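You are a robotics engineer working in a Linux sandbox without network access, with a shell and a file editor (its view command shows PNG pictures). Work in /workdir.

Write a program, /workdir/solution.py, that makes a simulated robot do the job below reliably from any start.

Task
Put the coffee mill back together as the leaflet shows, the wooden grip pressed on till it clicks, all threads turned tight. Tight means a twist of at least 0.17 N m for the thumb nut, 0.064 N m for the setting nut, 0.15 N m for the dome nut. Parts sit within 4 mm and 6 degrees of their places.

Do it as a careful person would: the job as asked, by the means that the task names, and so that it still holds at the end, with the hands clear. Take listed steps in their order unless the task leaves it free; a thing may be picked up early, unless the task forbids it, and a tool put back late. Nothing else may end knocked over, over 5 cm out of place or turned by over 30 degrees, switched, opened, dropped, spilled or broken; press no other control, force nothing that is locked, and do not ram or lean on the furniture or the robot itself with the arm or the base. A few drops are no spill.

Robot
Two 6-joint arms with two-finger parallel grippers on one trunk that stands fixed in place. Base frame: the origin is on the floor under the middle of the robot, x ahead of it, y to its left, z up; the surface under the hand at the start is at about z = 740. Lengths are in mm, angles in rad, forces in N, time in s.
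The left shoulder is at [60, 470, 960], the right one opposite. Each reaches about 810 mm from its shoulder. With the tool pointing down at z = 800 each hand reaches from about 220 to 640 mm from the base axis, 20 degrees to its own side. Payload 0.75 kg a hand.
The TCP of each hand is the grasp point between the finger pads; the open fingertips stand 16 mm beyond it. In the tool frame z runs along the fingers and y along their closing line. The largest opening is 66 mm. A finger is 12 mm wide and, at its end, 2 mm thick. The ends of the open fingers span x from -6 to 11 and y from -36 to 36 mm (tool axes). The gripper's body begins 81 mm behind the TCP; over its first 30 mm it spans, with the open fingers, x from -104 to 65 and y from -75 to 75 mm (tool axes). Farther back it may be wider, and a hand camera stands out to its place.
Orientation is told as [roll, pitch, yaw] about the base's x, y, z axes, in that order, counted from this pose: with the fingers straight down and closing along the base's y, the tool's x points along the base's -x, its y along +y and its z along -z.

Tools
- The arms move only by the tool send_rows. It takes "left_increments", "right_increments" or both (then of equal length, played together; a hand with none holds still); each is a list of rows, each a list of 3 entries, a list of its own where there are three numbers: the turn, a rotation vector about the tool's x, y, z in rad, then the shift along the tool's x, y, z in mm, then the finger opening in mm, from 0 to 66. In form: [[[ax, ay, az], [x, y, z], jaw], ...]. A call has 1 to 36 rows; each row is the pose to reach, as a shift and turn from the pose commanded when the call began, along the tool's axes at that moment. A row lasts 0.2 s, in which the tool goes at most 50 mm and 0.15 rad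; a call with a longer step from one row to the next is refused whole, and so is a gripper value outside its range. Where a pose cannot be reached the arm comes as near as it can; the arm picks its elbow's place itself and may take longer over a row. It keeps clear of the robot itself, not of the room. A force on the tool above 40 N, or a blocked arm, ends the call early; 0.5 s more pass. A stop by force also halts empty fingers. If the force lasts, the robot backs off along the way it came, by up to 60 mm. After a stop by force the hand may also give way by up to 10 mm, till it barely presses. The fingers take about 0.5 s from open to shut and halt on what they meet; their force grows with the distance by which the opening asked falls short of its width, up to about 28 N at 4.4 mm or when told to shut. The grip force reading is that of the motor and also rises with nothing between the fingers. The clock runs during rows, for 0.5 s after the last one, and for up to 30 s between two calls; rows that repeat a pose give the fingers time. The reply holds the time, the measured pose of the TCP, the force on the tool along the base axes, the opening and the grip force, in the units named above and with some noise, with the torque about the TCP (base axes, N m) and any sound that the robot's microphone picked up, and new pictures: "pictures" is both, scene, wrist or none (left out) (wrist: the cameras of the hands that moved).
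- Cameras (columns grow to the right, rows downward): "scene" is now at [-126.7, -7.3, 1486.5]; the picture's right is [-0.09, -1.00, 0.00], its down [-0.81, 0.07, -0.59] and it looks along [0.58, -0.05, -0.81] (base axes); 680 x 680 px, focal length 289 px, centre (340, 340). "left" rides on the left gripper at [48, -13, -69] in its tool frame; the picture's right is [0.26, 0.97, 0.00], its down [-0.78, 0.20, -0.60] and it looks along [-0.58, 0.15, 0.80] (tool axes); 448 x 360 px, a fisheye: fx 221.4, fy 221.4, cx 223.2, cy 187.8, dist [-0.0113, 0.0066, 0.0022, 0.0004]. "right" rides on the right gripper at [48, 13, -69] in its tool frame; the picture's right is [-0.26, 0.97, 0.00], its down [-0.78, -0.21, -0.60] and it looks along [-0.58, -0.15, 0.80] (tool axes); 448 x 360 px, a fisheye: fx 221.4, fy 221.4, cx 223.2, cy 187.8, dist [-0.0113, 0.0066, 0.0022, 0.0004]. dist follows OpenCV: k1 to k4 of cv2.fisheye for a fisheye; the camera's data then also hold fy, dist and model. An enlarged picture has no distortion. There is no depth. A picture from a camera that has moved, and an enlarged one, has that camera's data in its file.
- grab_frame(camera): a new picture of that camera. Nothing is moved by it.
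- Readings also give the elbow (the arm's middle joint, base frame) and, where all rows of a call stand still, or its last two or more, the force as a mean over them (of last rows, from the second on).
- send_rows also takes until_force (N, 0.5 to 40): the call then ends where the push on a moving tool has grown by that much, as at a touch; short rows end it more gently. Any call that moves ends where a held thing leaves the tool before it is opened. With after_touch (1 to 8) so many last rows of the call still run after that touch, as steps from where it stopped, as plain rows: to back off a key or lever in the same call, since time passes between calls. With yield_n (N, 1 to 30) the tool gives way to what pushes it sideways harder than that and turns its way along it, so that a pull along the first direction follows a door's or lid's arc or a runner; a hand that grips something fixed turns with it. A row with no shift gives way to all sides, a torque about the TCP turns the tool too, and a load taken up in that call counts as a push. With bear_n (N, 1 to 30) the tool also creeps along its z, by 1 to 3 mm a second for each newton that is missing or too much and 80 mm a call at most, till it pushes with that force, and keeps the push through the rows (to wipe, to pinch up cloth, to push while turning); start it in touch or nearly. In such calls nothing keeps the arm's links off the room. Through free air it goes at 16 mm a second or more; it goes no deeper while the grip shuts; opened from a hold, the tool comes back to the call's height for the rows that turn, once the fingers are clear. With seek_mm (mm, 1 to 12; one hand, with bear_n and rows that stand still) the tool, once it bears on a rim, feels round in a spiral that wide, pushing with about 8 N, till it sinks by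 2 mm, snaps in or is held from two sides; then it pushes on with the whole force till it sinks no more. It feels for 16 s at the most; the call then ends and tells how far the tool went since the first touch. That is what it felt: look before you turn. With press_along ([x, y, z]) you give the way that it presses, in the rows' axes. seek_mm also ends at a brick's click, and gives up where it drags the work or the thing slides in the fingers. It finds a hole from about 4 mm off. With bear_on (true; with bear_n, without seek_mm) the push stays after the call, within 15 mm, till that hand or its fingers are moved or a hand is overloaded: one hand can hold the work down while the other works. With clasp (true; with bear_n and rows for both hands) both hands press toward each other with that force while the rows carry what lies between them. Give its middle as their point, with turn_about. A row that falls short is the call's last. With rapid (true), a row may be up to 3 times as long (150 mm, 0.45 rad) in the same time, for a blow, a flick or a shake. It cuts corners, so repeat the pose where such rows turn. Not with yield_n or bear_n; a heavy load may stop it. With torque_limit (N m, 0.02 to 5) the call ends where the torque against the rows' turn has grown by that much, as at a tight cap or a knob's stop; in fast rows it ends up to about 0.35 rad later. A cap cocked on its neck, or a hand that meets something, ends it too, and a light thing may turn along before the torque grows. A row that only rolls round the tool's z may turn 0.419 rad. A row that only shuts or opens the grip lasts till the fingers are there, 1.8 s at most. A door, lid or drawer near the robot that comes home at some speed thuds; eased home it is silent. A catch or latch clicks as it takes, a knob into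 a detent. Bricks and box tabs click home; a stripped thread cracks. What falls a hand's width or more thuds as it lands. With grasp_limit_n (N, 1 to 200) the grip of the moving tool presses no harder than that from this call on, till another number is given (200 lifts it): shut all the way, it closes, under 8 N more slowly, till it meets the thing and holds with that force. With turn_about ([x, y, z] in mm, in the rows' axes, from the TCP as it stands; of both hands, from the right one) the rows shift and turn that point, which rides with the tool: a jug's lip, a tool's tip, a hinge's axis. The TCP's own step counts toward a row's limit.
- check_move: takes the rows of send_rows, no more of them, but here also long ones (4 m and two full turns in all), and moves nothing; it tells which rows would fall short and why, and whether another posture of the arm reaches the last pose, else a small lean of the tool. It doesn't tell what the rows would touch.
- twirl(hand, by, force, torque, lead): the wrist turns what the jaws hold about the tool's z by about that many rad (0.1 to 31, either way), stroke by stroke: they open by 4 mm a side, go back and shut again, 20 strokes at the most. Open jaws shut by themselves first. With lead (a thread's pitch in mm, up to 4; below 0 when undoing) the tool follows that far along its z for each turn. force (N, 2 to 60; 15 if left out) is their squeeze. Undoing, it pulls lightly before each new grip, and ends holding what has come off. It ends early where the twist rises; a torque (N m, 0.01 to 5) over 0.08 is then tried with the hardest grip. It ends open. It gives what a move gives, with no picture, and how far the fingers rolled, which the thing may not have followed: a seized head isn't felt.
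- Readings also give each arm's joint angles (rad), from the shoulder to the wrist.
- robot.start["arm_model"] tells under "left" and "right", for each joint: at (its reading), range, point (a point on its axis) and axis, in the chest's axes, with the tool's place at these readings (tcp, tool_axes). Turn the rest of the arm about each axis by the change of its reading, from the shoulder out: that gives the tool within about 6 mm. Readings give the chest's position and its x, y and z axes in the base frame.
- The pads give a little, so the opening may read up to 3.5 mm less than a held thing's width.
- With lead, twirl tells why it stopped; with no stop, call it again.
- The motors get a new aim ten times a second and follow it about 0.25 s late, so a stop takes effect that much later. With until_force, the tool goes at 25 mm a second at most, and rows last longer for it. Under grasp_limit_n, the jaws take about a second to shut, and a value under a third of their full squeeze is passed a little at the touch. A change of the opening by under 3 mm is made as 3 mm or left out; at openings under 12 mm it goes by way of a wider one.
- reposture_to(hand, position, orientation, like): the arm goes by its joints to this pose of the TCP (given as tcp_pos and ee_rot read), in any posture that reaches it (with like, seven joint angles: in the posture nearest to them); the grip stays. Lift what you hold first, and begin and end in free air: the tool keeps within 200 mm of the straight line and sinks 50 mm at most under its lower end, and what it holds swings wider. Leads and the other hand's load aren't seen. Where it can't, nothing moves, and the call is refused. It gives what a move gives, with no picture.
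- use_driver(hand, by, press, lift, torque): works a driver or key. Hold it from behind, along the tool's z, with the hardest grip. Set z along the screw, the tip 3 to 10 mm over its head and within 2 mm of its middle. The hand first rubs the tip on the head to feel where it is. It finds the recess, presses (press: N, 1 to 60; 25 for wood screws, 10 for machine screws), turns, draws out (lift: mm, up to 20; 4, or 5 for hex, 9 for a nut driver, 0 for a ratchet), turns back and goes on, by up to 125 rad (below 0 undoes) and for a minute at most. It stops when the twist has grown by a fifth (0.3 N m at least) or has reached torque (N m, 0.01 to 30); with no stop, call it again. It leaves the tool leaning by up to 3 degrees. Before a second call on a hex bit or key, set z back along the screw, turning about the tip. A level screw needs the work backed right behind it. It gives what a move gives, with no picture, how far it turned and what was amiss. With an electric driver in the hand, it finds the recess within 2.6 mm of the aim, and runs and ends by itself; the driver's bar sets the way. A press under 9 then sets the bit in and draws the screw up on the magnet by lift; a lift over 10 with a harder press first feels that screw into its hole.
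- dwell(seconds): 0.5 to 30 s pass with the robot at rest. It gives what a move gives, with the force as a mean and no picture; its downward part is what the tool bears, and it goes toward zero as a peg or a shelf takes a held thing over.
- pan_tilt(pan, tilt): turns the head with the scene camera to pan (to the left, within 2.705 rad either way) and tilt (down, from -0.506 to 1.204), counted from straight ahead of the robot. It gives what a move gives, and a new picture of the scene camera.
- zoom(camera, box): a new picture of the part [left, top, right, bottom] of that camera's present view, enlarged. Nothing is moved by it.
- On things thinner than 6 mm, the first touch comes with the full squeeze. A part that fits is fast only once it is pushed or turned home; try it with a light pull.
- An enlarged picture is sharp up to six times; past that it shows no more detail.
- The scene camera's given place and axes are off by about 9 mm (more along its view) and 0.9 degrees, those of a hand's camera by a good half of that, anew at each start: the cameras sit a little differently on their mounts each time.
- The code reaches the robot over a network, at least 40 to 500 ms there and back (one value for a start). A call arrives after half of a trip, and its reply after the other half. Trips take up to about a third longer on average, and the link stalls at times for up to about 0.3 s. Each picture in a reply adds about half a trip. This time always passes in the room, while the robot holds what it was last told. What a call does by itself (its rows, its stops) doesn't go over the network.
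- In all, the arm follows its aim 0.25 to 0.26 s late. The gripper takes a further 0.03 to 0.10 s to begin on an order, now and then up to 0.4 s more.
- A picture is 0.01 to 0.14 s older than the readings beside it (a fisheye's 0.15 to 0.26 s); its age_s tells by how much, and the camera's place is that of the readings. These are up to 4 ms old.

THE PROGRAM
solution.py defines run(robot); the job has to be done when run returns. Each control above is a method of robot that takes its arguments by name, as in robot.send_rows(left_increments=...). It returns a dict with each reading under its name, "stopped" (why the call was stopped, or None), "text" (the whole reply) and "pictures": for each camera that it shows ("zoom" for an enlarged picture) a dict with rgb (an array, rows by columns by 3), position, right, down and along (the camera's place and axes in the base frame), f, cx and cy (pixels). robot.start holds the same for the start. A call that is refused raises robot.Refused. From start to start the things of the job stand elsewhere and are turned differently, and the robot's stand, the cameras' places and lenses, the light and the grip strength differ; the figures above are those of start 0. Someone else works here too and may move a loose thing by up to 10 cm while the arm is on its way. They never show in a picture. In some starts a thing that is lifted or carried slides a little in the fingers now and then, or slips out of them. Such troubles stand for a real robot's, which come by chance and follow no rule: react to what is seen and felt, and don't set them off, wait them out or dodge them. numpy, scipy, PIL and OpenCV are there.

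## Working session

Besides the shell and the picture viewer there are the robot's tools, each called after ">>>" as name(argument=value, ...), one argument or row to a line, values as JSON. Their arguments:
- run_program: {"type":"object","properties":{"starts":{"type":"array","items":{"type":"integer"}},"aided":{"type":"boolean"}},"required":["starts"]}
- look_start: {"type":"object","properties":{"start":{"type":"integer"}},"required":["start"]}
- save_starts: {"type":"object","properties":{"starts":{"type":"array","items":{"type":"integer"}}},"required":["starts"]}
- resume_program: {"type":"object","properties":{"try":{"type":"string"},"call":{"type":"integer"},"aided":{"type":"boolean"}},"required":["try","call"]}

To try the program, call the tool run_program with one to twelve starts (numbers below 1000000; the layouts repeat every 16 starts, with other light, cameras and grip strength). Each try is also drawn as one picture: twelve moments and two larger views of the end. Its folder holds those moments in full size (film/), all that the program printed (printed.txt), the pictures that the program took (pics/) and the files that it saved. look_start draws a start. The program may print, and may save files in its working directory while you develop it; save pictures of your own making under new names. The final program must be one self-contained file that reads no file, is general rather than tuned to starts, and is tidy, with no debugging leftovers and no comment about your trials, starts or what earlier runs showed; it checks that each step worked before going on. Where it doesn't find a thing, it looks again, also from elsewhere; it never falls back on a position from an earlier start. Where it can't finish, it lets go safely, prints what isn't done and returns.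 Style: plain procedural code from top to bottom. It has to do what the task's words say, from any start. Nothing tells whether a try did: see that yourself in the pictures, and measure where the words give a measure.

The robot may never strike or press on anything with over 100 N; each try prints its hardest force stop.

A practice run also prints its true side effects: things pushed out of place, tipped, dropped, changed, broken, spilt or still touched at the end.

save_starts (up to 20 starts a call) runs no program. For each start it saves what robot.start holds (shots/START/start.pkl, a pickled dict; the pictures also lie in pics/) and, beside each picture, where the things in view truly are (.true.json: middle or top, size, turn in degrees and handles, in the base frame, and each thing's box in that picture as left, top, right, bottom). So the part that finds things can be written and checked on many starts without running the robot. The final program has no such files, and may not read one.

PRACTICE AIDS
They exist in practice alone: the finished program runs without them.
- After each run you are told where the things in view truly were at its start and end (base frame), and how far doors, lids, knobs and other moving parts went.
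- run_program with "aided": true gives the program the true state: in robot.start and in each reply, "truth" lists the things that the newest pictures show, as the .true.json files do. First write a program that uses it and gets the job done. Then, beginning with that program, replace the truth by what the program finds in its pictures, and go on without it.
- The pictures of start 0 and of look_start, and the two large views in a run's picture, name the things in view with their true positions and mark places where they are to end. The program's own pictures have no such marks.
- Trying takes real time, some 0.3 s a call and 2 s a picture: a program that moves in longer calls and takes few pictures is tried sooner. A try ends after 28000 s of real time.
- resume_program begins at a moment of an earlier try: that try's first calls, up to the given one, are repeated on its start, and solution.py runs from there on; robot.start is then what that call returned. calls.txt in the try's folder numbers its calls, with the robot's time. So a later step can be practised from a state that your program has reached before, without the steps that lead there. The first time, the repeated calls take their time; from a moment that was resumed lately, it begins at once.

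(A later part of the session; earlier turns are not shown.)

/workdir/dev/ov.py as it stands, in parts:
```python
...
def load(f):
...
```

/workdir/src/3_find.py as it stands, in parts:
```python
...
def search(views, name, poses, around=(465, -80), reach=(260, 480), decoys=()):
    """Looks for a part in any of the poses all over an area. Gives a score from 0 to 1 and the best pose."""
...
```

```bash
cd /workdir; cat src/4_arm.py; cat src/9_dev.py; cat mk.py
```

```text
# ---------------------------------------------------------------- the arms

SHOULDERS = {'left': np.array([60., 470, 960]), 'right': np.array([60., -470, 960])}
UPPER_ARM, FOREARM, HAND = 305.85, 300.0, 199.7
LOWEST, HIGHEST = np.array([-3, -1.2, .4, -2.2, .35, -2.6]), np.array([3, 1.41, 2.7, 2.2, 2.1, 2.6])
GIVE = np.array([5, 5, 5, 30, 30, 30]) / 1000  # rad for each N m
DOWN = np.diag([-1., 1, -1])
ROBOT = {}  # the link to the robot and its latest readings
ARMS = {hand: dict(errors=np.zeros(9),  # of the six joint readings and of the shoulder's place
                   mount=np.eye(4),  # how the hand's camera is off its given place
                   command=None,  # the joint angles last commanded
                   goal=None,  # the joint angles that they were to bring about
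                   way=np.zeros(6),  # the direction in which each joint last went, against its friction
                   bias=np.zeros(6),  # what else each joint trails by, as under a load
                   held=None,  # the name of the part in the fingers
                   grip=None,  # the tool's pose in that part's frame
                   origin=None,  # where that part was taken from
                   jaw=66.0, width=0.0, barring=False) for hand in SHOULDERS}


class Mishap(Exception):
    """A step didn't go as planned."""


def succeeds(action, *arguments):
    try:
        action(*arguments)
    except Mishap as mishap:
        print(f'Setback: {mishap}.')
        return False
    return True


def call(control, **arguments):
    try:
        reply = getattr(ROBOT['link'], control)(**arguments)
    except ROBOT['link'].Refused as refusal:
        raise Mishap(f'{control} was refused: {refusal}') from None
    if 'left_tcp_pos' in reply:
        ROBOT['now'] = reply
    return reply


def reading(hand, what):
    return ROBOT['now'][f'{hand}_{what}']


def aim(place, yaw, tilt=0):
    """The tool's pose with the fingers tilted from straight down toward the direction yaw (degrees)."""
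    return frame(place, turn([0, 0, np.radians(yaw)]) @ turn([0, -np.radians(tilt), 0]) @ DOWN)


def chain(hand, angles):
    """A point on each joint's axis, the axes, and the tool's pose."""
    axes, axis_list = np.eye(3), []
    for angle, about in zip(angles, (2, 1, 1, 2, 1, 2)):
        axis_list.append(axes[:, about])
        axes = axes @ turn(np.eye(3)[about] * angle)
    shoulder = SHOULDERS[hand]
    elbow = shoulder + UPPER_ARM * turn(axis_list[1] * angles[1])[:, 2]
    wrist = elbow + FOREARM * axis_list[3]
    points = np.array([shoulder, shoulder, elbow, wrist, wrist, wrist])
    return points, np.array(axis_list), frame(wrist + HAND * axes[:, 2], axes)


def forward(hand, angles):
    return chain(hand, angles)[2]


def inverse(hand, pose):
    wrist = pose[:3, 3] - HAND * pose[:3, 2] - SHOULDERS[hand]
    elbow = np.arccos(min(1, (wrist @ wrist - UPPER_ARM ** 2 - FOREARM ** 2) / (2 * UPPER_ARM * FOREARM)))
    swing = np.arctan2(wrist[1], wrist[0])
    lean = np.arccos(wrist[2] / norm(wrist)) - np.arctan2(FOREARM * np.sin(elbow), UPPER_ARM + FOREARM * np.cos(elbow))
    rest = (turn([0, 0, swing]) @ turn([0, lean + elbow, 0])).T @ pose[:3, :3]
    return np.array([swing, lean, elbow, np.arctan2(rest[1, 2], rest[0, 2]), np.arccos(np.clip(rest[2, 2], -1, 1)),
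                     np.arctan2(rest[2, 1], -rest[2, 0])])


def true_pose(hand, angles, errors=None):
    errors = ARMS[hand]['errors'] if errors is None else errors
    return frame(errors[6:]) @ forward(hand, angles + errors[:6])


def angles_for(hand, pose):
    errors = ARMS[hand]['errors']
    return inverse(hand, frame(-errors[6:]) @ pose) - errors[:6]


def read_pose(hand):
    return frame(reading(hand, 'tcp_pos'), Rotation.from_euler('xyz', reading(hand, 'ee_rot')).as_matrix() @ DOWN)


def joints(hand):
    return inverse(hand, read_pose(hand))


def tool(hand):
    return true_pose(hand, joints(hand))


def lag(hand, angles):
    """How far the soft joints trail their command: by friction, by the links' weight and by the load."""
    points, axes, pose = chain(hand, angles)
    weight = np.zeros(6)
    for mass, middle, borne_by in ((.8, points[1:3].mean(0), 2), (.9, points[2:4].mean(0), 3),
                                   (.9, apply(pose, [-12, 0, -115]), 6)):
        weight[:borne_by] += (axes * np.cross(middle - points, [0, 0, -.00981 * mass])).sum(1)[:borne_by]
    friction = ARMS[hand]['way'] * [4, 3 + 1.25 * abs(weight[1]), 8, 2.6, 2.1, 5]
    return (friction - weight * [0, 2.45, 2.75, 10, 6, 0]) / 1000 + ARMS[hand]['bias']


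def learn_lag(hand):
    """Takes what the arm now trails by as what it will trail by on its further way."""
    arm = ARMS[hand]
    arm['goal'] = joints(hand)
    arm['bias'] += arm['command'] - arm['goal'] - lag(hand, arm['goal'])


def anchor(hand):
    """Commands the present pose outright, so that the rows that follow start from a known command."""
    arm = ARMS[hand]
    arm.update(goal=joints(hand), way=np.zeros(6), bias=np.zeros(6))
    command = arm['goal'] + lag(hand, arm['goal'])
    pose = forward(hand, command)
    call('reposture_to', hand=hand, position=pose[:3, 3].tolist(), like=reading(hand, 'joint angles'),
         orientation=Rotation.from_matrix(pose[:3, :3] @ DOWN).as_euler('xyz').tolist())
    arm['command'] = command


def lost_load(hand):
    return ARMS[hand]['held'] and reading(hand, 'width') < .4 * ARMS[hand]['width'] - .5


def send(hand, commands, **options):
    """Sends one row for each set of joint angles. Tells whether the torque limit among the options ended the call."""
    arm = ARMS[hand]
    for first in range(0, len(commands), 36):
        start = inv(forward(hand, arm['command']))
        steps = [change_to(start @ forward(hand, angles), np.eye(4)) for angles in commands[first:first + 36]]
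        rows = [[step[3:].tolist(), step[:3].tolist(), float(arm['jaw'])] for step in steps]
        reply = call('send_rows', **{f'{hand}_increments': rows}, **options)
        arm['command'] = commands[first:first + 36][-1]
        if reply['stopped'] or 'out of reach' in reply['text']:
            arm['command'] = joints(hand)
            anchor(hand)
        if reply['stopped']:
            if 'torque' not in reply['stopped']:
                raise Mishap(reply['stopped'])
            return True
    if lost_load(hand):
        raise Mishap(f'the {arm["held"]} left the fingers')
    return False


def wait_till_still(hand):
    for _ in range(12):
        before = joints(hand)
        call('dwell', seconds=.5)
        if np.abs(joints(hand) - before).max() < .004:
            return


def follow(hand, path, settle=True):
    """Leads the joints through a list of angles. To settle, the command ends where friction keeps them still."""
    arm, commands = ARMS[hand], []
    for angles in path:
        arm['way'] = np.clip(arm['way'] + (angles - arm['goal']) / .002, -1, 1)
        arm['goal'] = angles
        commands.append(angles + lag(hand, angles))
    if settle:
        arm['way'] = np.zeros(6)
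        commands += [commands[-1], arm['goal'] + lag(hand, arm['goal'])]
    send(hand, commands)
    if np.abs(joints(hand) - arm['goal']).max() > .03:
        wait_till_still(hand)


def path_between(hand, start, end, speed, straight):
    """Joint angles, row by row, that ease from start to end at no more than speed mm a row."""
    first = forward(hand, start)
    change = change_to(forward(hand, end), first)

    def on_the_way(share):
        return inverse(hand, nudged(first, share * change)) if straight else start + share * (end - start)

    poses = [forward(hand, on_the_way(share)) for share in np.linspace(0, 1, 9)]
    steps = np.array([change_to(b, a) for a, b in zip(poses, poses[1:])])
    rows = max(norm(steps[:, :3], axis=1).max() / speed, norm(steps[:, 3:], axis=1).max() / min(.12, speed / 170),
               np.abs(end - start).max() / 8 / .16)
    count = int(np.ceil(4 * np.pi * rows + .01))
    return [on_the_way((1 - np.cos(np.pi * (i + 1) / count)) / 2) for i in range(count)]


def move(hand, pose, speed=8, settle=True):
    follow(hand, path_between(hand, ARMS[hand]['goal'], angles_for(hand, pose), speed, True), settle)


def move_exactly(hand, pose, speed=8):
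    move(hand, pose, speed)
    if np.abs(pose[:3, 3] - tool(hand)[:3, 3]).max() > 1.5:
        learn_lag(hand)
        move(hand, pose, 5)


def trim(hand, pose):
    """Brings the fingertips onto their line by the wrist alone, whose joints stick the least."""
    for _ in range(3):
        miss = apply(inv(tool(hand)) @ pose, [0, 0, 10])[:2]
        if norm(miss) < .7:
            return
        _, axes, now = chain(hand, joints(hand))
        change = np.linalg.solve((HAND + 10) * (np.cross(axes[3:5], now[:3, 2]) @ now[:3, :2]).T, miss)
        send(hand, [ARMS[hand]['command'] + np.r_[0, 0, 0, change, 0]])
        ARMS[hand]['goal'] = joints(hand)


def shift(hand, by, rows=1):
    """Shifts the command as it stands; against something solid that makes about 0.6 N for each mm."""
    start = forward(hand, ARMS[hand]['command'])
    send(hand, [inverse(hand, frame(np.multiply(by, (i + 1) / rows)) @ start) for i in range(rows)])
    ARMS[hand]['goal'] = joints(hand)


def roll(hand, angle, rate=.4, **options):
    """Turns the wrist, clockwise as seen from behind the tool."""
    count = int(abs(angle) / rate) + 1
    start = ARMS[hand]['command']
    stopped = send(hand, [start + np.eye(6)[5] * angle * (i + 1) / count for i in range(count)], **options)
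    ARMS[hand]['goal'] = joints(hand)
    return stopped


def set_jaw(hand, opening):
    ARMS[hand]['jaw'] = min(66, opening)
    send(hand, [ARMS[hand]['command']] * 2)
    return reading(hand, 'width')


def press(hand, force):
    """Bears straight down on what the tool touches, by straining the soft joints as that force does."""
    arm = ARMS[hand]
    points, axes, pose = chain(hand, joints(hand))
    give = GIVE * (axes * np.cross(pose[:3, 3] - points, [0, 0, -force / 1000])).sum(1)
    arm.update(goal=joints(hand), way=np.zeros(6), bias=np.zeros(6))
    send(hand, np.linspace(arm['command'], arm['goal'] + lag(hand, arm['goal']) + give, 4)[1:])


def glide(hand, pose, depth, point, step=1.2, force=4.0):
    """Sinks in small steps till the tool is depth below the pose, keeping a point of the tool on its line.

    Gives False where something bears the tool with the force before it gets there.
    """
    outward = turn([0, 0, joints(hand)[0]])
    free, least, before, push = [], np.inf, np.inf, 3
    for count in range(90):
        out, aside, above = (apply(tool(hand), point) - apply(pose, point)) @ outward
        if above < -depth:
            return True
        least = min(least, above + step * count)
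        late = above + step * count - least
        if late < 2 and len(free) < 8:
            free.append(reading(hand, 'force')[2])
        if late > 1.5 * force + 10 or late > force + 2.5 and reading(hand, 'force')[2] > np.median(free) + force:
            break
        least += .1
        push = min(6, push + .7) if abs(aside) > 1 and abs(aside - before) < .25 else 3  # the shoulder sticks
        before, wound = aside, 500 * (ARMS[hand]['command'][0] - joints(hand)[0])
        shift(hand, outward @ [np.clip(-.3 * out, -.2, .2) * step,
                               -.6 * aside - push * np.clip(aside / .6, -1, 1) - wound, -step])
    return False



# ================================================================ development hook
import time as _time, pickle as _pickle, base64 as _b64, traceback as _tb, resource as _res
np.set_printoptions(precision=1, suppress=True, linewidth=220)
cv2.setNumThreads(1)
_N = {'mill case': 'case', 'grounds tray': 'tray', 'top board': 'board', 'burr ring': 'ring', 'burr spindle': 'spindle', 'red hopper': 'hopper', 'iron bridge': 'bridge', 'white spacer': 'spacer', 'mill crank': 'crank', 'brass collar': 'collar', 'thumb nut': 'thumb', 'setting nut': 'setting', 'dome nut': 'dome', 'wooden grip': 'grip'}
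_D = dict(n=0, truth=[], log=[], view=None, fit=None, pic=None)
_G = globals()
def _p(*a): print(f"[{_D['n']} {ROBOT['now'].get('t', 0):.0f}s]", *a, file=_D['f'], flush=True)
def _wrap(name):
    def deco(f):
        if name in _G:
            old = _G[name]; _G[name] = lambda *a, **k: f(old, *a, **k)
    return deco
def _desc(T): return f"{T[:3,3]} az{(np.degrees(np.arctan2(T[1,1],T[0,1]))+90)%360-180:.0f}/t{-np.degrees(np.arcsin(T[2,0])):.0f}"
def _err(name, pose=None):
    pose = THINGS[name] if pose is None else pose; k = kind_of(name); V = SHAPES[k]['corners']
    c = apply(pose, (V.min(0) + V.max(0)) / 2); T = [t for t in _D['truth'] if _N.get(t['name']) == k]
    if not T: return f'{name} {pose[:3,3]} y{yaw_of(pose):.1f} t{tilt_of(pose):.1f}'
    t = min(T, key=lambda t: norm(c - t['centre'])); m = 360 / {**SYMMETRY, **FLATS}.get(k, 1e9)
    return f"{name} {pose[:3,3]} y{yaw_of(pose):.0f} ERR{c - t['centre']} dy{(yaw_of(pose) - t['yaw'] - 90 + m / 2) % m - m / 2:.1f} t{tilt_of(pose):.1f}/{t.get('tilt')}"
@_wrap('call')
def _(old, control, **k):
    r = old(control, **k); _D['n'] += 1
    if r.get('pictures'): _D['truth'] = r.get('truth') or []
    _D['log'].append((_D['n'], control, {'k': list(k)} | {a: b for a, b in r.items() if a not in ('pictures', 'text') and (a != 'truth' or r.get('pictures'))}))
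    news = [l for l in r['text'].split('\n') if l and not l.startswith(('left', 'right', 'chest', 'head', 't:', 'stops so', 'picture')) or 'reach' in l]
    if news and control not in ('zoom', 'grab_frame', 'pan_tilt') or r.get('stopped'): _p('NEWS', control, str(news)[:300])
    return r
@_wrap('fit')
def _(old, views, pieces, *a):
    old(views, pieces, *a); _D['fit'] = views, pieces
def _draw(tag, which=-1):
    if not _D['fit']: return
    views, pieces = _D['fit']; view = views[which]
    keep = {k: v for k, v in view.items() if k in ('f', 'centre', 'dist', 'size')}
    names = {id(s): k for k, s in SHAPES.items()}; names.update({id(FINGERS[s]): f'F{s}' for s in FINGERS}); names.update({id(FINGERTIPS[s]): f'T{s}' for s in FINGERS})
    pk = lambda shapes: [(names[id(s)], o) for s, o in shapes]
    _pickle.dump(dict(keep, n=view.get('n'), rig=view['rig']['pose'], mount=view['mount'], screens=pk(view['screens']), truth=_D['truth'], before=_D.get('before'),
                      pieces=[dict(t, shapes=pk(t['shapes'])) for t in view.get('shows', pieces)]), open(f"v{_D['n']:04d}_{tag.replace(' ', '')}.pkl", 'wb'))
def _state():
    strip = lambda v: {k: x for k, x in v.items() if k in ('f', 'centre', 'dist', 'size', 'mount')}
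    return _pickle.dumps(dict(THINGS=THINGS, BUILT=BUILT, WORK=WORK, n=_D['n'], ARMS={h: {k: strip(v) if k == 'lens' else v for k, v in a.items()} for h, a in ARMS.items()},
                              SCENE={k: strip(v) if k == 'view' else v for k, v in SCENE.items()}, now={k: v for k, v in ROBOT['now'].items() if k.startswith(('left', 'right'))}))
@_wrap('view_of')
def _(old, *a):
    _D['before'] = _state(); return dict(old(*a), n=_D['n'])
@_wrap('search')
def _(old, views, name, *a, **k):
    r = old(views, name, *a, **k)
    if not k: _p('search', name, f'{r[0]:.2f}', None if r[1] is None else _err(name, r[1]))
    return r
@_wrap('search_any_way_up')
def _(old, views, name, *a, **k):
    r = old(views, name, *a, **k); _p('SEARCH', len(views), len(a), f'{r[0]:.2f}', name if r[1] is None else _err(name, r[1]))
    if a and r[1] is not None:
        for i, v in enumerate(views): _D['fit'] = [v], [part(name, (1, 1, 1, 1, 1, 1), r[1])]; _draw(f'sea{i}_' + name)
    return r
@_wrap('match')
def _(old, *a):
    r = old(*a); _D.setdefault('M', []).append(r); return r
@_wrap('recognise')
def _(old, views, name):
    _D['M'] = []; r = old(views, name); M = _D['M']; n = len(M) // 4; L = [(M[k + i], M[k + n + i]) for k in (0, 2 * n) for i in range(n)]
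    L.sort(key=lambda p: -evidence(p[0]) - evidence(p[1]))
    _p('EXAMINE', r, _err(name), '|', ' '.join(f"{tilt_of(a['pose']):.0f}:{evidence(a):.0f}+{evidence(b):.0f}" for a, b in L[:5]))
    for i, v in enumerate(views): _D['fit'] = [v], [part(name, (1, 1, 1, 1, 1, 1))]; _draw(f'exa{i}_' + name)
    return r
@_wrap('find_mount')
def _(old, hand):
    try: old(hand)
    finally: _p('mount', hand, change_to(ARMS[hand]['mount'], np.eye(4)) * [1, 1, 1, 57, 57, 57], f"{_D['fit'][0][0]['rig']['score']:.2f}"); _draw('mount', 0)
@_wrap('place_view')
def _(old, hand, view):
    r = old(hand, view); g = view['rig']; _p('place_view', hand, r, f"{g['score']:.2f}/{g['seen']}", change_to(g['pose'], g['guess']) * [1, 1, 1, 57, 57, 57]); _draw('cal'); return r
@_wrap('solve_errors')
def _(old, hand, views):
    old(hand, views); _D['res' + hand] = np.array([change_to(v['rig']['pose'], true_pose(hand, v['joints'])) * [1, 1, 1, 57, 57, 57] for v in views])
@_wrap('calibrate')
def _(old, views):
    old(views)
    for h in ARMS: _p('errors', h, np.degrees(ARMS[h]['errors'][:6]), ARMS[h]['errors'][6:], 'rms', (_D['res' + h] ** 2).mean(0) ** .5 * [1, 1, 1, 10, 10, 10], len(_D['res' + h]))
    _draw('scene', 1)
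    if _D['truth']: call('grab_frame', camera='scene')
    for n in THINGS: _p('  ', _err(n))
@_wrap('locate')
def _(old, hand, name, *a):
    before = THINGS[name]; r = old(hand, name, *a); t = _D['fit'][1][0]
    _p('locate', hand, r, f"{t['score']:.2f}/{t['seen']}", 'moved', change_to(t['pose'], before)[:3], _err(name, t['pose'])); _draw('loc_' + name); return r
@_wrap('locate_load')
def _(old, hand):
    arm = ARMS[hand]; name = arm['held']
    try: return old(hand)
    finally:
        t = _D['fit'][1][0]; _p('load', f"{t['score']:.2f}/{t['seen']}", change_to(t['pose'], frame([3, 0, 9])) * [1, 1, 1, 57, 57, 57], _err(name, tool(hand) @ inv(arm['grip']))); _draw('load_' + name)
@_wrap('locate_mill')
def _(old, view, *a, **k):
    before = THINGS['case']; r = None
    try: r = old(view, *a, **k); return r
    finally:
        _p('mill', change_to(THINGS['case'], before) * [1, 1, 1, 57, 57, 57], ' '.join(f"{n[:3]} {t['score']:.2f}/{t['seen']}" for n, t in r.items()) if r else _D['fit'][1][0]['score']); _draw('mill')
        for n in dict.fromkeys(['case', *(['spindle'] if 'spindle' in BUILT else []), *BUILT[-1:], *(a[0] if a else [])]): _p('   .', _err(n))
@_wrap('take')
def _(old, hand, name, grip, width):
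    try: old(hand, name, grip, width)
    finally: _p('take', hand, name, _desc(tool(hand)), 'miss', change_to(inv(THINGS[name] @ grip) @ tool(hand), np.eye(4)) * [1, 1, 1, 57, 57, 57], 'w', reading(hand, 'width'))
@_wrap('let_go')
def _(old, hand, *a):
    _p('let_go', _desc(tool(hand)), 'w', reading(hand, 'width')); old(hand, *a)
@_wrap('send')
def _(old, hand, *a, **k):
    r = old(hand, *a, **k); _D['log'][-1][2].update(hand=hand, cmd=ARMS[hand]['command'].copy(), q=joints(hand)); return r
@_wrap('grip_nut')
def _(old, hand, name, *a):
    r = old(hand, name, *a); _p('grip_nut', f'h={r:.2f}', 'miss', change_to(tool(hand), nut_grip(hand, name)) * [1, 1, 1, 57, 57, 57], 'w', reading(hand, 'width')); return r
@_wrap('turn_nut')
def _(old, hand, name, *a, **k):
    T = tool(hand); r = old(hand, name, *a, **k); _p('turn', r, f'q6 {joints(hand)[5]:.2f}', tool(hand)[:3, 3] - T[:3, 3], 'Mz', reading(hand, 'moment')[2], 'Fz', reading(hand, 'force')[2], 'w', reading(hand, 'width')); return r
@_wrap('twist')
def _(old, hand):
    r = old(hand); _p('twist', f'{r:.3f}', [e[2][hand + '_moment'][2] for e in _D['log'][-4:]]); return r
@_wrap('centre_camera')
def _(old, hand, *a):
    m = ARMS[hand]['mount']; old(hand, *a); _p('centre', (ARMS[hand]['mount'] - m)[:3, 3])
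@_wrap('locate_crank')
def _(old, hand, *a):
    try: return old(hand, *a)
    finally: t = _D['fit'][1][0]; _p('crank', f"{t['score']:.2f}/{t['seen']}", change_to(t['pose'], t['guess']) * [1, 1, 1, 57, 57, 57], _err('crank', t['pose'])); _draw('crank')
@_wrap('vantage')
def _(old, hand, pose, marks):
    r = old(hand, pose, marks); _p('vantage', (r - pose)[:3, 3], _desc(r)); return r
@_wrap('put_aside')
def _(old, name, *a):
    _p('put_aside', name); old(name, *a)
@_wrap('shift')
def _(old, hand, *a, **k):
    old(hand, *a, **k)
    if 'trace' in _D: _D['trace'].append((tool(hand), reading(hand, 'force')[2]))
@_wrap('glide')
def _(old, hand, pose, depth, point, *a, **k):
    _D['trace'] = [(tool(hand), reading(hand, 'force')[2])]; r = None
    try: r = old(hand, pose, depth, point, *a, **k); return r
    finally:
        E = np.array([np.r_[apply(T, point) - apply(pose, point), f] for T, f in _D.pop('trace')])[-14:].T
        _p('glide', r, depth, *(['\n     x', E[0], '\n     y', E[1], '\n     z', E[2], '\n     F', E[3]] if not r else ['at0', E[:3, np.abs(E[2]).argmin()], 'end', E[:, -1]]))
_oi = Mishap.__init__
def _mi(self, *a):
    _oi(self, *a); _p('MISHAP', *a); _D['mis'] = _D.get('mis', 0) + 1
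    if _D['mis'] > 9: raise RuntimeError(a)
Mishap.__init__ = _mi
def _step(i, title, f):
    def g(*a):
        _D.setdefault(f's{i}', None) or _D.update({f's{i}': open(f'state{i}.pkl', 'wb').write(_state())}); _p(f'======== step {i} {title} cpu {_time.process_time():.0f}'); return f(*a)
    return g
_run = run
def run(robot):
    _D['f'] = open('log.txt', 'w'); ROBOT.update(link=robot, now=robot.start)
    STEPS[:] = [(t, _step(i, t, f), *a) for i, (t, f, *a) in enumerate(STEPS)][_FIRST:_LAST + 1]
    if _STATE:
        S = _pickle.loads(_b64.b64decode(_STATE)); THINGS.update(S['THINGS']); BUILT[:] = S['BUILT']; WORK.update(S['WORK']); SCENE.update(S['SCENE']); _D['n'] = S['n']
        for h in ARMS: ARMS[h].update(S['ARMS'][h])
        for k, v in S['now'].items(): robot.start.setdefault(k, v)
    try: _G.get('_main', _run)(robot)
    except Exception: print(_tb.format_exc()[-100 if _D.get('mis', 0) > 9 else -700:])
    _pickle.dump(_D['log'], open('calls.pkl', 'wb')); open(f'state{_LAST + 1}.pkl', 'wb').write(_state())
    print('calls', _D['n'], 'cpu', round(_time.process_time()), 'MB', _res.getrusage(0).ru_maxrss // 1024)
#!/usr/bin/env python3
"""mk.py final | mk.py [last] [run first] [extra.py]"""
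import sys,glob,base64,pickle,py_compile
src=''.join(open(f).read() for f in sorted(glob.glob('/workdir/src/[0-8]*.py')))
A=[a for a in sys.argv[1:] if not a.endswith('.py')]
if A[:1]!=['final']:
    last=int(A[0]) if A else 99; first=0; st=''
    if len(A)>1:
        first=int(A[2]); raw=open(f'/workdir/runs/{A[1]}/state{first}.pkl','rb').read(); st=base64.b64encode(raw).decode(); print('resume',A[1],'call',pickle.loads(raw)['n'])
    src+=open('/workdir/src/9_dev.py').read()+f'_FIRST,_LAST,_STATE={first},{last},"{st}"\n'+''.join(open(a).read() for a in sys.argv[1:] if a.endswith('.py'))
open('/workdir/solution.py','w').write(src); py_compile.compile('/workdir/solution.py',doraise=True); print(len(src.split('\n')),'lines')
```

```bash
cd /workdir; cat dev/x_probe.py; cat dev/tight2.py; ls runs | tail -30; cat runs/054_start34/printed.txt | head -120
```

```text
def _rel():
    call('zoom', camera='scene', box=[250., 380., 430., 560.]); T = _D['truth']
    cs = [t for t in T if t['name'] == 'mill case']; th = sorted([t for t in T if t['name'] == 'thumb nut'], key=lambda t: t['centre'][0])
    return [int((t['yaw'] - cs[0]['yaw']) % 360) for t in th] if cs else None
def _main(robot):
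    hand = 'left'
    for name in ('thumb', 'thumb 2'):
        reach_nut(hand, name); grip_nut(hand, name); out = [_rel()]; q0 = joints(hand)[5]; press(hand, 5)
        for i in range(14):
            turn_nut(hand, name, .1, .04); m = call('dwell', seconds=1.5)['left_moment'][2]
            out.append(f'{np.degrees(joints(hand)[5] - q0):.0f}:{m:.2f}{_rel()}')
        leave_nut(hand, name); out.append(_rel())
        for _ in range(3): call('dwell', seconds=30); out.append(_rel())
        print(name, *out)
import sys,glob,pickle,re,numpy as np
for R in sorted(glob.glob('/workdir/runs/'+sys.argv[1])):
    C=pickle.load(open(R+'/calls.pkl','rb')); S={int(s):int(n) for n,s in re.findall(r'\[(\d+) \d+s\] =+ step (\d+)',open(R+'/log.txt').read())}; S[27]=9999
    def rel(T,k):
        g=lambda n:[t for t in T if t['name']==n]
        if k<2:
            c=g('mill case') or [None]; c=c[0]
            if not c: return None
            a=np.radians(c['yaw']+90); p=np.array(c['centre'][:2])+(k*2-1)*50*np.array([-np.sin(a),np.cos(a)])
            t=[t for t in g('thumb nut') if np.linalg.norm(p-t['centre'][:2])<8]
            return t[0]['yaw']-c['yaw'] if t else None
        a,b=g(['setting nut','dome nut'][k-2]),g('burr spindle')
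        return a[0]['yaw']-b[0]['yaw'] if a and b else None
    def after(n0,k):
        for n,c,r in C:
            if n>=n0 and r.get('truth'):
                x=rel(r['truth'],k)
                if x is not None: return x
        return np.nan
    out=[]
    for k,steps in enumerate(((10,11,14,15,24),(12,13,14,15,24),(17,18,19,23,24),(22,23,24,25))):
        a0=after(S[steps[0]],k); out.append(' '.join(f"{(a0-after(S[s],k)+[180,180,100,0][k])%360-[180,180,100,0][k]:4.0f}" for s in steps[1:]))
    print(R.split('start')[1],' | '.join(out))
050_start37
051_start11
051_start12
051_start14
051_start15
051_start3
051_start4
051_start7
051_start8
052_start1
052_start10
052_start14
052_start15
052_start2
052_start5
052_start7
052_start9
053_start22
053_start30
053_start34
053_start37
053_start39
053_start41
053_start42
053_start43
053_start44
053_start45
053_start47
053_start48
054_start34
thumb [213, 336] 5:0.02[213, 336] 11:0.09[213, 332] 17:0.09[213, 327] 23:0.13[213, 321] 29:-0.01[213, 316] 34:0.10[213, 311] 40:0.04[213, 305] 45:0.14[213, 300] 51:0.04[213, 294] 57:0.15[213, 288] 63:0.13[213, 283] 69:0.11[213, 278] 74:0.26[213, 273] 79:0.34[213, 269] [213, 269] [213, 269] [213, 269] [213, 269]
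ore), rate, **options)
  File "solution.py", line 855, in roll
    stopped = send(hand, [start + np.eye(6)[5] * angle * (i + 1) / count for i in range(count)], **options)
  File "solution.py", line 2042, in <lambda>
    old = _G[name]; _G[name] = lambda *a, **k: f(old, *a, **k)
                                               ~^^^^^^^^^^^^^^
  File "solution.py", line 2141, in _
    r = old(hand, *a, **k); _D['log'][-1][2].update(hand=hand, cmd=ARMS[hand]['command'].copy(), q=joints(hand)); return r
  File "solution.py", line 775, in send
    raise Mishap(reply['stopped'])
<run_path>.Mishap: stopped in row 3 (left hand): the held thing left the tool; the commanded pose is now the measured one

calls 1326 cpu 3 MB 152
```

```bash
cd /workdir; for r in 026 027 028 029 030 031; do echo == $r; wc runs/${r}_start9/printed.txt; done; cat runs/031_start9/printed.txt | cut -c1-220 | tail -60; ls runs/031_start9 | head
```

```text
== 026
  32  233 1831 runs/026_start9/printed.txt
== 027
  18   76 1018 runs/027_start9/printed.txt
== 028
  18  193 1009 runs/028_start9/printed.txt
== 029
  28  360 1835 runs/029_start9/printed.txt
== 030
  45  590 2983 runs/030_start9/printed.txt
== 031
  39  469 2395 runs/031_start9/printed.txt
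  T thumb nut [365.0, 39.0, 746.0] yaw 56.0 tilt 0 [740.0, 753.0]
  T thumb nut [325.0, -2.0, 877.0] yaw 125.0 tilt 0 [870.0, 883.0]
[0.  0.7 0.2]
  T iron bridge [276.0, 2.0, 869.0] yaw -94.0 tilt 2 [863.0, 875.0]
roll q6 -2.57 [325.   -1.5 886.2] F [-2.2, 2.6, 0.0] Mz 0.17 w 23.6 33.2 t 635.2
   case 86.0 nut 119.0 [325.  -2. 870.] None
roll q6 -2.45 [325.2  -1.6 886.2] F [2.3, -4.2, 2.3] Mz 0.18 w 23.6 33.5 t 636.2
   case 86.0 nut 112.0 [325.  -2. 870.] None
roll q6 -2.33 [325.2  -1.5 886.2] F [-2.2, 2.9, 0.2] Mz 0.17 w 23.6 33.0 t 637.2
   case 86.0 nut 105.0 [325.  -3. 870.] None
roll q6 -2.21 [325.3  -1.6 886.2] F [-0.7, -0.3, -0.4] Mz 0.19 w 23.6 33.2 t 638.2
   case 86.0 nut 98.0 [325.  -3. 870.] None
roll q6 -2.09 [325.3  -1.6 886.2] F [-0.2, 0.8, -0.1] Mz 0.21 w 23.6 33.3 t 639.2
   case 86.0 nut 91.0 [325.  -2. 870.] None
roll q6 -1.97 [325.4  -1.7 886.2] F [0.8, -0.8, -0.5] Mz 0.22 w 23.6 32.9 t 640.2
   case 86.0 nut 84.0 [325.  -2. 870.] None
roll q6 -1.84 [325.5  -1.7 886.1] F [1.8, -4.9, 0.6] Mz 0.2 w 23.6 32.7 t 641.2
   case 86.0 nut 77.0 [325.  -2. 870.] None
roll q6 -1.73 [325.5  -1.8 886.1] F [0.8, -0.3, 0.4] Mz 0.24 w 23.6 32.8 t 642.2
   case 86.0 nut 71.0 [325.  -2. 870.] None
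roll q6 -1.61 [325.5  -1.8 886.1] F [0.6, 0.3, 0.1] Mz 0.22 w 23.6 32.5 t 643.2
   case 86.0 nut 64.0 [325.  -3. 870.] None
roll q6 -1.49 [325.6  -2.  886.3] F [1.6, -4.5, -0.2] Mz 0.26 w 23.6 33.3 t 644.2
   case 86.0 nut 57.0 [325.  -3. 870.] None
roll q6 -1.37 [325.6  -2.1 886.3] F [0.7, -0.8, -0.2] Mz 0.29 w 23.6 32.8 t 645.1
   case 86.0 nut 50.0 [325.  -3. 870.] None
roll q6 -1.25 [325.7  -2.2 886.2] F [1.6, -5.3, 0.2] Mz 0.22 w 23.6 33.1 t 646.1
   case 86.0 nut 43.0 [325.  -3. 870.] None
roll q6 -1.13 [325.5  -2.2 886.2] F [0.4, -1.4, -0.5] Mz 0.25 w 23.6 33.0 t 647.1
   case 86.0 nut 36.0 [325.  -2. 870.] None
roll q6 -1.01 [325.5  -2.3 886.2] F [1.1, -2.8, 0.5] Mz 0.26 w 23.6 33.5 t 648.1
   case 86.0 nut 29.0 [325.  -2. 870.] None
roll q6 -0.88 [325.5  -2.4 886.2] F [-0.2, -1.7, 0.4] Mz 0.39 w 23.6 33.2 t 649.1
   case 86.0 nut 23.0 [325.  -2. 870.] None
roll q6 -0.77 [325.5  -2.5 886.2] F [0.4, -1.2, 0.9] Mz 0.31 w 23.6 32.7 t 650.1
   case 86.0 nut 16.0 [325.  -2. 870.] None
  T red hopper [271.0, 4.0, 850.0] yaw 101.0 tilt 3 [832.0, 868.0]
  T iron bridge [276.0, 2.0, 870.0] yaw -94.0 tilt 4 [863.0, 876.0]
    ['t: 650.1', 'stops so far: 1']
calls.txt
data.pkl
film
film.png
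pics
printed.txt
solution.py
```

```bash
cd /workdir; cat runs/047_start9/printed.txt | cut -c1-700 | head -40; python3 - <<'E'
import pickle
C=pickle.load(open('runs/053_start34/calls.pkl','rb'))
T=[r for n,c,r in C if r.get('truth')][-1]['truth']
for t in T: print(t)
E
```

```text
thumb 2
air [False, False] [5, 5, 4, 3, 3, 6, 6, 4, 9, 9, 5, 4]
M28 rel271 M34 rel266 M29 rel264 M22 rel264 M14 rel264 M-10 rel264 M19 rel264 M35 rel262 M41 rel258 rel258 rod5 w22.0 F 8.0
thumb
 lim0.05 True dq0.24 rel344 rod5 w22.0
 lim0.1 True dq0.15 rel336 rod5 w22.0
 lim0.17 True dq0.27 rel321 rod5 w22.0
 lim0.2 True dq0.16 rel312 rod5 w22.0
 lim0.25 True dq0.17 rel304 rod5 w22.0
M44 rel303 M40 rel303 M47 rel303 rel303 rod-1 w22.4 F -1.1
thumb 2
rel258 rod0 w22.4
 lim0.1 True dq0.10 rel258 rod0 w22.0
 lim0.17 True dq0.03 rel258 rod0 w22.0
 lim0.2 True dq0.02 rel257 rod0 w22.0
 lim0.25 True dq0.03 rel256 rod0 w22.0
 lim0.3 True dq0.05 rel254 rod0 w22.4
setting
press 4 [8.6 2.2] dz-0.5 rel25 rod-116 w30.8
press 10 [15.  10.6] dz-0.7 rel21 rod-154 w30.8
press 16 [18.6 16.8] dz-0.7 rel12 rod169 w30.8
 lim0.05 True dq0.02 rel13 rod167 w30.8
 lim0.075 True dq0.26 rel9 rod156 w30.8
press 20 [18.9 19.5] dz-3.0 rel8 rod114 w33.1
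 lim0.05 True dq0.04 rel8 rod114 w33.1
 lim0.075 True dq0.14 rel9 rod120 w30.8
press 24 [20.6 23.4] dz-3.8 rel8 rod65 w30.8
 lim0.05 True dq0.02 rel9 rod62 w30.4
 lim0.075 True dq0.27 rel9 rod47 w27.4
press 28 [20.2 25.8] dz-11.5 rel9 rod18 w30.4
 lim0.05 True dq0.05 rel9 rod15 w25.8
 lim0.075 True dq0.03 rel9 rod14 w22.4
dome
 lim0.04 False dq1.39 rel359 rod179 w22.0
 lim0.04 False dq1.39 rel284 rod175 w22.0
 lim0.04 False dq1.39 rel236 rod143 w22.0
 lim0.1 False dq0.52 rel235 rod114 w22.0
 lim0.15 False dq0.00 rel235 rod114 w22.0
 lim0.19 False dq-0.00 rel235 rod114 w22.0
M9 rel235 M9 rel235 M-8 rel235 rel235 rod113 w22.0 F 7.5
{'name': 'mill case', 'centre': [246.0, 19.0, 812.0], 'size': [128.0, 128.0, 144.0], 'yaw': 8.0, 'tilt': 0, 'foot_top_z': [740.0, 884.0]}
{'name': 'grounds tray', 'centre': [249.0, 6.0, 767.0], 'size': [58.0, 123.0, 34.0], 'yaw': 8.0, 'tilt': 0, 'foot_top_z': [750.0, 784.0]}
{'name': 'top board', 'centre': [247.0, 20.0, 829.0], 'size': [124.0, 124.0, 8.0], 'yaw': -172.0, 'tilt': 0, 'foot_top_z': [825.0, 833.0]}
{'name': 'burr ring', 'centre': [247.0, 18.0, 825.0], 'size': [52.0, 52.0, 25.0], 'yaw': -128.0, 'tilt': 0, 'foot_top_z': [813.0, 838.0]}
{'name': 'burr spindle', 'centre': [246.0, 19.0, 867.0], 'size': [28.0, 28.0, 113.0], 'yaw': -120.0, 'tilt': 0, 'foot_top_z': [810.0, 923.0]}
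{'name': 'red hopper', 'centre': [248.0, 19.0, 849.0], 'size': [86.0, 86.0, 32.0], 'yaw': 34.0, 'tilt': 0, 'foot_top_z': [833.0, 865.0]}
{'name': 'iron bridge', 'centre': [247.0, 18.0, 868.0], 'size': [122.0, 18.0, 6.0], 'yaw': -172.0, 'tilt': 0, 'foot_top_z': [865.0, 871.0]}
{'name': 'white spacer', 'centre': [246.0, 19.0, 877.0], 'size': [16.0, 16.0, 12.0], 'yaw': -137.0, 'tilt': 0, 'foot_top_z': [871.0, 883.0]}
{'name': 'mill crank', 'centre': [264.0, -16.0, 904.0], 'size': [97.0, 19.0, 22.0], 'yaw': -62.0, 'tilt': 0, 'foot_top_z': [893.0, 916.0]}
{'name': 'brass collar', 'centre': [246.0, 20.0, 912.0], 'size': [18.0, 18.0, 8.0], 'yaw': -103.0, 'tilt': 0, 'foot_top_z': [907.0, 916.0]}
{'name': 'thumb nut', 'centre': [197.0, 12.0, 877.0], 'size': [25.0, 25.0, 13.0], 'yaw': -139.0, 'tilt': 0, 'foot_top_z': [871.0, 884.0]}
{'name': 'thumb nut', 'centre': [296.0, 25.0, 878.0], 'size': [25.0, 25.0, 13.0], 'yaw': -10.0, 'tilt': 0, 'foot_top_z': [871.0, 884.0]}
{'name': 'setting nut', 'centre': [246.0, 19.0, 889.0], 'size': [34.0, 34.0, 10.0], 'yaw': 139.0, 'tilt': 0, 'foot_top_z': [883.0, 894.0]}
{'name': 'dome nut', 'centre': [246.0, 19.0, 925.0], 'size': [25.0, 25.0, 19.0], 'yaw': -179.0, 'tilt': 0, 'foot_top_z': [915.0, 935.0]}
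{'name': 'wooden grip', 'centre': [283.0, -52.0, 920.0], 'size': [28.0, 28.0, 38.0], 'yaw': -69.0, 'tilt': 0, 'foot_top_z': [901.0, 939.0]}
{'name': 'bridge rest', 'centre': [471.0, -112.0, 745.0], 'size': [58.0, 85.0, 10.0], 'yaw': -96.0, 'tilt': 0, 'foot_top_z': [740.0, 750.0]}
```

```bash
cd /workdir; sed -n 1,60p src/5_plan.py; grep -n "^def " src/6_look.py; python3 - <<'E'
import re
s=open('/workdir/src/6_look.py').read()
for n in ('locate_mill','survey'):
    print(re.search(r'def %s\(.*?(?=\n\n\ndef |\Z)'%n,s,re.S).group(0))
E
```

```text
# ---------------------------------------------------------------- grips and ways

FINGER_BULK = [(16, -6, 11, 0, 2), (-27, -19, 24, 0, 23), (-50, -28, 32, 5, 31), (-80, -28, 32, 6, 33)]
FINGER_PLANES = [np.unique(ConvexHull(corners).equations.round(4), axis=0) for corners in finger_slices(FINGER_BULK)]
BODY_BULK = [np.vstack([grid((-21, 21), (-75, 75), (-104, -80)), grid((-33, 33), (-25, 25), (-104, -80))]),
             grid((30, 65), (-29, 29), (-92, -65)), grid((-116, -20), (-24, 24), (-148, -96)),
             grid((-32, 32), (-32, 32), (-230, -100))]
BODY_CORNERS = np.vstack(BODY_BULK)
BODY_PLANES = [np.unique(ConvexHull(corners).equations.round(4), axis=0) for corners in BODY_BULK]
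# The robot's own base plate, and a wall behind the parts that keeps the hands off the leaflet.
BOUNDS = np.vstack([grid((120, 150, 180), span(400, 8), (810, 830)),
                    [(730 + .15 * up, y, TABLE + up) for y in range(-560, -50, 12) for up in range(0, 360, 12)]])
ANY_TILT = (-90, 90)
MAKESHIFT = 200  # the cost of a grip that will only do for moving a part on the table
CRAMPED = 2000  # the cost of a grip for which the fingers have to nudge something aside
WORK = dict(spot=None,  # where the mill is put together
            reserved=[],  # the room kept for it till it is there
            strays=[],  # parts that have to be looked for
            missed=[],  # poses in which the fingers failed to grip
            turned={})  # how far each nut has been turned


def opening_for(width):
    return min(66, max(width, 16) + 14)


def proper_grips(kind):
    """The ways to hold a part: the tool's pose in the part's frame, the width held and how much worse the grip is."""
    if kind == 'hopper':  # by its sloping wall
        wall = frame([0, -37.5, 24], turn([np.radians(27), 0, 0]))
        return [(wall @ aim([0, 0, 0], yaw, tilt) @ frame([-2, 0, -8]), 3, abs(tilt))
                for yaw in (0, 180) for tilt in (0, -20, 20)]
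    spots = {  # x, y, height of the fingertips, directions of the tool, width
        'case': [(-52.9, y, z, (90, -90), 8) for y in (-12, 0, 12) for z in (66, 71)]
        + [(x, -49.7, z, (0,), 14.3) for x in (-12, 0) for z in (66, 71)],
        'board': [(41.2, 0, 1.5, (90, -90), 41.6), (0, 41.2, 1.5, (0, 180), 41.6)],
        'tray': [(-26, 0, 14, (0, 180), 56.8)],
        'ring': [(0, 0, 17, (0,), 52)],
        'spindle': [(0, 0, 82, (0,), 8)],
        'bridge': [(0, 0, -3, (90,), 18)],
        'thumb': [(0, 0, 2.5, (15,), 24.1)],
        'spacer': [(0, 0, 2.5, (0,), 16)],
        'setting': [(0, 0, 2, (0,), 32.3)],
        'crank': [(0, 0, 2, (78, 90, 102, -78, -90, -102), 19.2)],
        'collar': [(0, 0, 2, (0,), 18)],
        'dome': [(0, 0, 2, (22.5,), 23.3)],
        'grip': [(0, 0, 19, (0,), 28)]}[kind]
    grips = []
    for x, y, low, yaws, width in spots:
        for tilt in (0, 12, 24, 35, 43, 50, 56, -12, -24, -35, -43, -50):
            height = low + 5 * np.cos(np.radians(tilt)) + 8.5 * abs(np.sin(np.radians(tilt)))
            pads = frame([0 if kind == 'dome' and not tilt else -2 - (tilt > 0), 0, -11])
            worse = max(tilt, -1.3 * tilt) + min(abs(x), abs(y))
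            grips += [(aim([x, y, height], yaw, tilt) @ pads, width, worse) for yaw in yaws]
    return grips


def makeshift_grips(kind):
    """Ways to hold a part from any side, for when it has fallen or is hemmed in."""
    if kind == 'board':
6:def scene_view(left, top, right, bottom):
11:def table_views(down=0):
19:def hand_view(hand, place=None, radius=0):
36:def find_all():
59:def adjust(views, reaches):
73:def find_mount(hand):
96:def solve_errors(hand, views):
107:def place_view(hand, view):
116:def calibrate(scene_views):
147:def close_view(hand, dots, margin=14):
152:def locate(hand, name):
164:def examine(name):
175:def outlooks(near):
184:def find_again(name):
201:def locate_load(hand):
222:def vantage(hand, pose, marks):
243:def seat_of(name, yaw=None):
249:def telling_shapes(name):
256:def locate_mill(view, loose=(), shifts=grid(span(3, .3), span(3, .3), [0]), yaws=(0,), reach=15):
283:def survey(reach=45):
293:def locate_crank(hand):
def locate_mill(view, loose=(), shifts=grid(span(3, .3), span(3, .3), [0]), yaws=(0,), reach=15):
    """Fits the mill to a picture, as a whole and then part by part, and gives the parts' pieces.

    The mill may be off by the reach, and the loose parts by any of the shifts and yaws.
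    """
    within = {name: inv(THINGS['case']) @ THINGS[name] for name in BUILT}
    mill = piece(flat(*THINGS['case'][:2, 3], TABLE, yaw_of(THINGS['case'])),
                 [(shape, within[name]) for name in BUILT if name not in loose for shape in telling_shapes(name)],
                 (reach / 4, reach / 4, 2, .3, .3, reach / 8))
    hiding, aside, spin = [part(name) for name in loose], span(reach, .5 + reach / 75), min(reach, 45)
    slide(view, mill, hiding, grid(aside, aside, (-2, 0, 2)), grid([0], [0], span(spin - 12, spin / 10)))
    fit([view], [mill, *hiding], (5, 3))
    if mill['score'] < .4:
        raise Mishap('the mill is not where it was')
    THINGS.update({name: mill['pose'] @ within[name] for name in BUILT})
    pieces = {name: piece(THINGS[name], [(shape, np.eye(4)) for shape in telling_shapes(name)], PLAY[kind_of(name)])
              for name in BUILT}
    for name in loose:
        others = [piece(pieces[key]['pose'], pieces[key]['shapes']) for key in BUILT if key != name]
        slide(view, pieces[name], others, shifts, grid([0], [0], yaws))
    for name, thing in pieces.items():
        thing['guess'] = seat_of(name, yaw_of(thing['pose']))
    fit([view], list(pieces.values()))
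    THINGS.update({name: thing['pose'] for name, thing in pieces.items()})
    return pieces
def survey(reach=45):
    """Finds the mill, and the way that its crank points, from the scene camera."""
    park(*ARMS)
    at = pixel(SCENE['view'], apply(inv(eye(SCENE['view'])), THINGS['case'][:3, 3] + [0, 0, 110]))
    view, loose = scene_view(*at - 43 - reach / 3, *at + 43 + reach / 3), [name for name in BUILT if name == 'crank']
    pieces = locate_mill(view, loose, grid([0], [0], span(4, 2)), all_round(120), reach)
    if any(pieces[name]['score'] < .5 for name in loose):
        raise Mishap('the crank is not on the spindle')
```

```bash
cd /workdir; cat dev/tight3.py; python3 dev/tight2.py '053*'; python3 dev/tight3.py 053_start34 | cut -c1-1500 | head -20
```

```text
import sys,glob,pickle,re,numpy as np
R='/workdir/runs/'+sys.argv[1]
C=pickle.load(open(R+'/calls.pkl','rb')); S={int(s):int(n) for n,s in re.findall(r'\[(\d+) \d+s\] =+ step (\d+)',open(R+'/log.txt').read())}
print(S); last=None
for n,c,r in C:
    T=r.get('truth')
    if T and n>S[12]:
        cs=[t for t in T if t['name']=='mill case']; th=sorted([t for t in T if t['name']=='thumb nut'],key=lambda t:t['centre'][0])
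        if cs and len(th)==2:
            x=np.array([(t['yaw']-cs[0]['yaw'])%360 for t in th])
            if last is None or np.abs(x-last).max()>1.5: print(n,round(r.get('t',0)),x,cs[0]['yaw'],cs[0]['centre']); last=x
22   26   25   64   63 |  -77   70   69   69 |  -23  -13  -12  -12 |  134   19   18
30  135  135   26   26 |  117   52   52   52 |  -16   -5   -6   -6 |  110   31   30
34  107  106  -47  -73 |  147   87   87   87 |  186   -8   -8   -7 |  125  294  295
37   16   16   14   13 |  108   11   11   10 |  -18   -7   -7   -7 |  126   33   32
39  143  141  -57  -57 |    1   88   87   87 |  188   -7   -7   -7 |  130  128  129
41  106  105  -12  -12 |   10   62   61   61 |  199   -6   -6   -6 |  133  344  344
42  112  112    7    5 |    7   77   78   77 |  -15   -7   -7   -7 |  127  323  324
43    0    0    6    5 |  -52   96   93   92 |  194   -4   -4   -2 |  142   28   27
44  107  107  -39  -40 |   81   83   83   82 |  -17   -8   -8   -8 |  123   34   35
45   16   15   42   41 |  108    9   10    9 |  -15   -7   -7   -7 |  151   40   41
47    9   10   11   10 |   -4   28   27   27 |  117   -4   -4   -6 |  160  110  110
48  111  110  -13  -13 |    3   61   58   58 |  203   -8   -7   -7 |  129   10   10
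{0: 0, 1: 55, 2: 145, 3: 277, 4: 314, 5: 333, 6: 373, 7: 418, 8: 453, 9: 511, 10: 547, 11: 664, 12: 702, 13: 811, 14: 861, 15: 911, 16: 988, 17: 1042, 18: 1156, 19: 1196, 20: 1256, 21: 1304, 22: 1342, 23: 1429, 24: 1560, 25: 1605, 26: 1617}
704 0 [300. 162.] 10.0 [254.0, 15.0, 812.0]
751 0 [ 21. 162.] 10.0 [253.0, 15.0, 812.0]
761 0 [110. 162.] 10.0 [253.0, 15.0, 812.0]
771 0 [199. 163.] 9.0 [253.0, 16.0, 812.0]
780 0 [288. 163.] 9.0 [252.0, 16.0, 812.0]
791 0 [346. 162.] 9.0 [251.0, 16.0, 812.0]
802 0 [ 63. 163.] 8.0 [251.0, 16.0, 812.0]
814 0 [153. 163.] 8.0 [250.0, 17.0, 812.0]
845 0 [241. 162.] 8.0 [250.0, 17.0, 812.0]
863 0 [213. 163.] 8.0 [250.0, 17.0, 812.0]
894 0 [213.  43.] 8.0 [250.0, 17.0, 812.0]
913 0 [213. 316.] 8.0 [250.0, 17.0, 812.0]
988 0 [213. 319.] 8.0 [250.0, 17.0, 812.0]
1076 0 [213. 321.] 8.0 [250.0, 17.0, 812.0]
1093 0 [213. 323.] 8.0 [250.0, 17.0, 812.0]
1104 0 [213. 327.] 8.0 [249.0, 17.0, 812.0]
1126 0 [213. 331.] 8.0 [249.0, 17.0, 812.0]
1135 0 [213. 333.] 8.0 [249.0, 17.0, 812.0]
1199 0 [213. 335.] 8.0 [246.0, 19.0, 812.0]
```

```bash
cd /workdir; python3 - <<'E'
import pickle,glob,numpy as np
for R in sorted(glob.glob('runs/053*')):
    o=[]
    for s in (11,13,14,15,18,19,23,24):
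        t=pickle.load(open(f'{R}/state{s}.pkl','rb'))['WORK']['turned']
        k={11:'thumb',13:'thumb 2',14:'thumb 2',15:'thumb',18:'setting',19:'setting',23:'dome',24:'dome'}[s]
        o.append(f"{k[0]}{k[-1]}:{np.degrees(t[k])-360*(6 if k!='dome' else 5):.0f}")
    print(R[-2:],*o)
E
grep -n "FLATS\|SYMMETRY\|ENTRIES" src/1_shapes.py; grep -n -A8 "^ENTRIES" src/1_shapes.py; grep -n -A6 "^SEATS" src/1_shapes.py; grep -n "'thumb'" src/1_shapes.py; ls shots | head -50 | tr '\n' ' '
```

```text
22 tb:-2 t2:5 t2:176 tb:229 sg:60 sg:721 de:-171 de:341
30 tb:-226 t2:-248 t2:73 tb:61 sg:43 sg:207 de:-183 de:281
34 tb:-210 t2:-213 t2:106 tb:2 sg:-151 sg:17 de:-179 de:303
37 tb:17 t2:-210 t2:65 tb:41 sg:45 sg:236 de:-184 de:298
39 tb:-226 t2:-1 t2:111 tb:-53 sg:-165 sg:-0 de:-182 de:385
41 tb:-202 t2:8 t2:83 tb:82 sg:-161 sg:25 de:-174 de:309
42 tb:-246 t2:4 t2:100 tb:44 sg:57 sg:462 de:-177 de:308
43 tb:-171 t2:4 t2:163 tb:208 sg:-153 sg:173 de:-161 de:329
44 tb:-213 t2:-234 t2:143 tb:-5 sg:39 sg:92 de:-184 de:289
45 tb:16 t2:-201 t2:70 tb:69 sg:45 sg:337 de:-174 de:313
47 tb:15 t2:-5 t2:50 tb:39 sg:-215 sg:98 de:-189 de:328
48 tb:-247 t2:8 t2:90 tb:6 sg:-148 sg:77 de:-179 de:310
194:    'thumb': mesh([lathe([(0, 4), (12.5, 4), (12.5, 12.9), (0, 12.9)], 12), prism(7, 4, 32), hole(3.3, 12.9)]),
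0 1 10 11 12 13 14 15 2 3 4 5 6 7 8 9 
```

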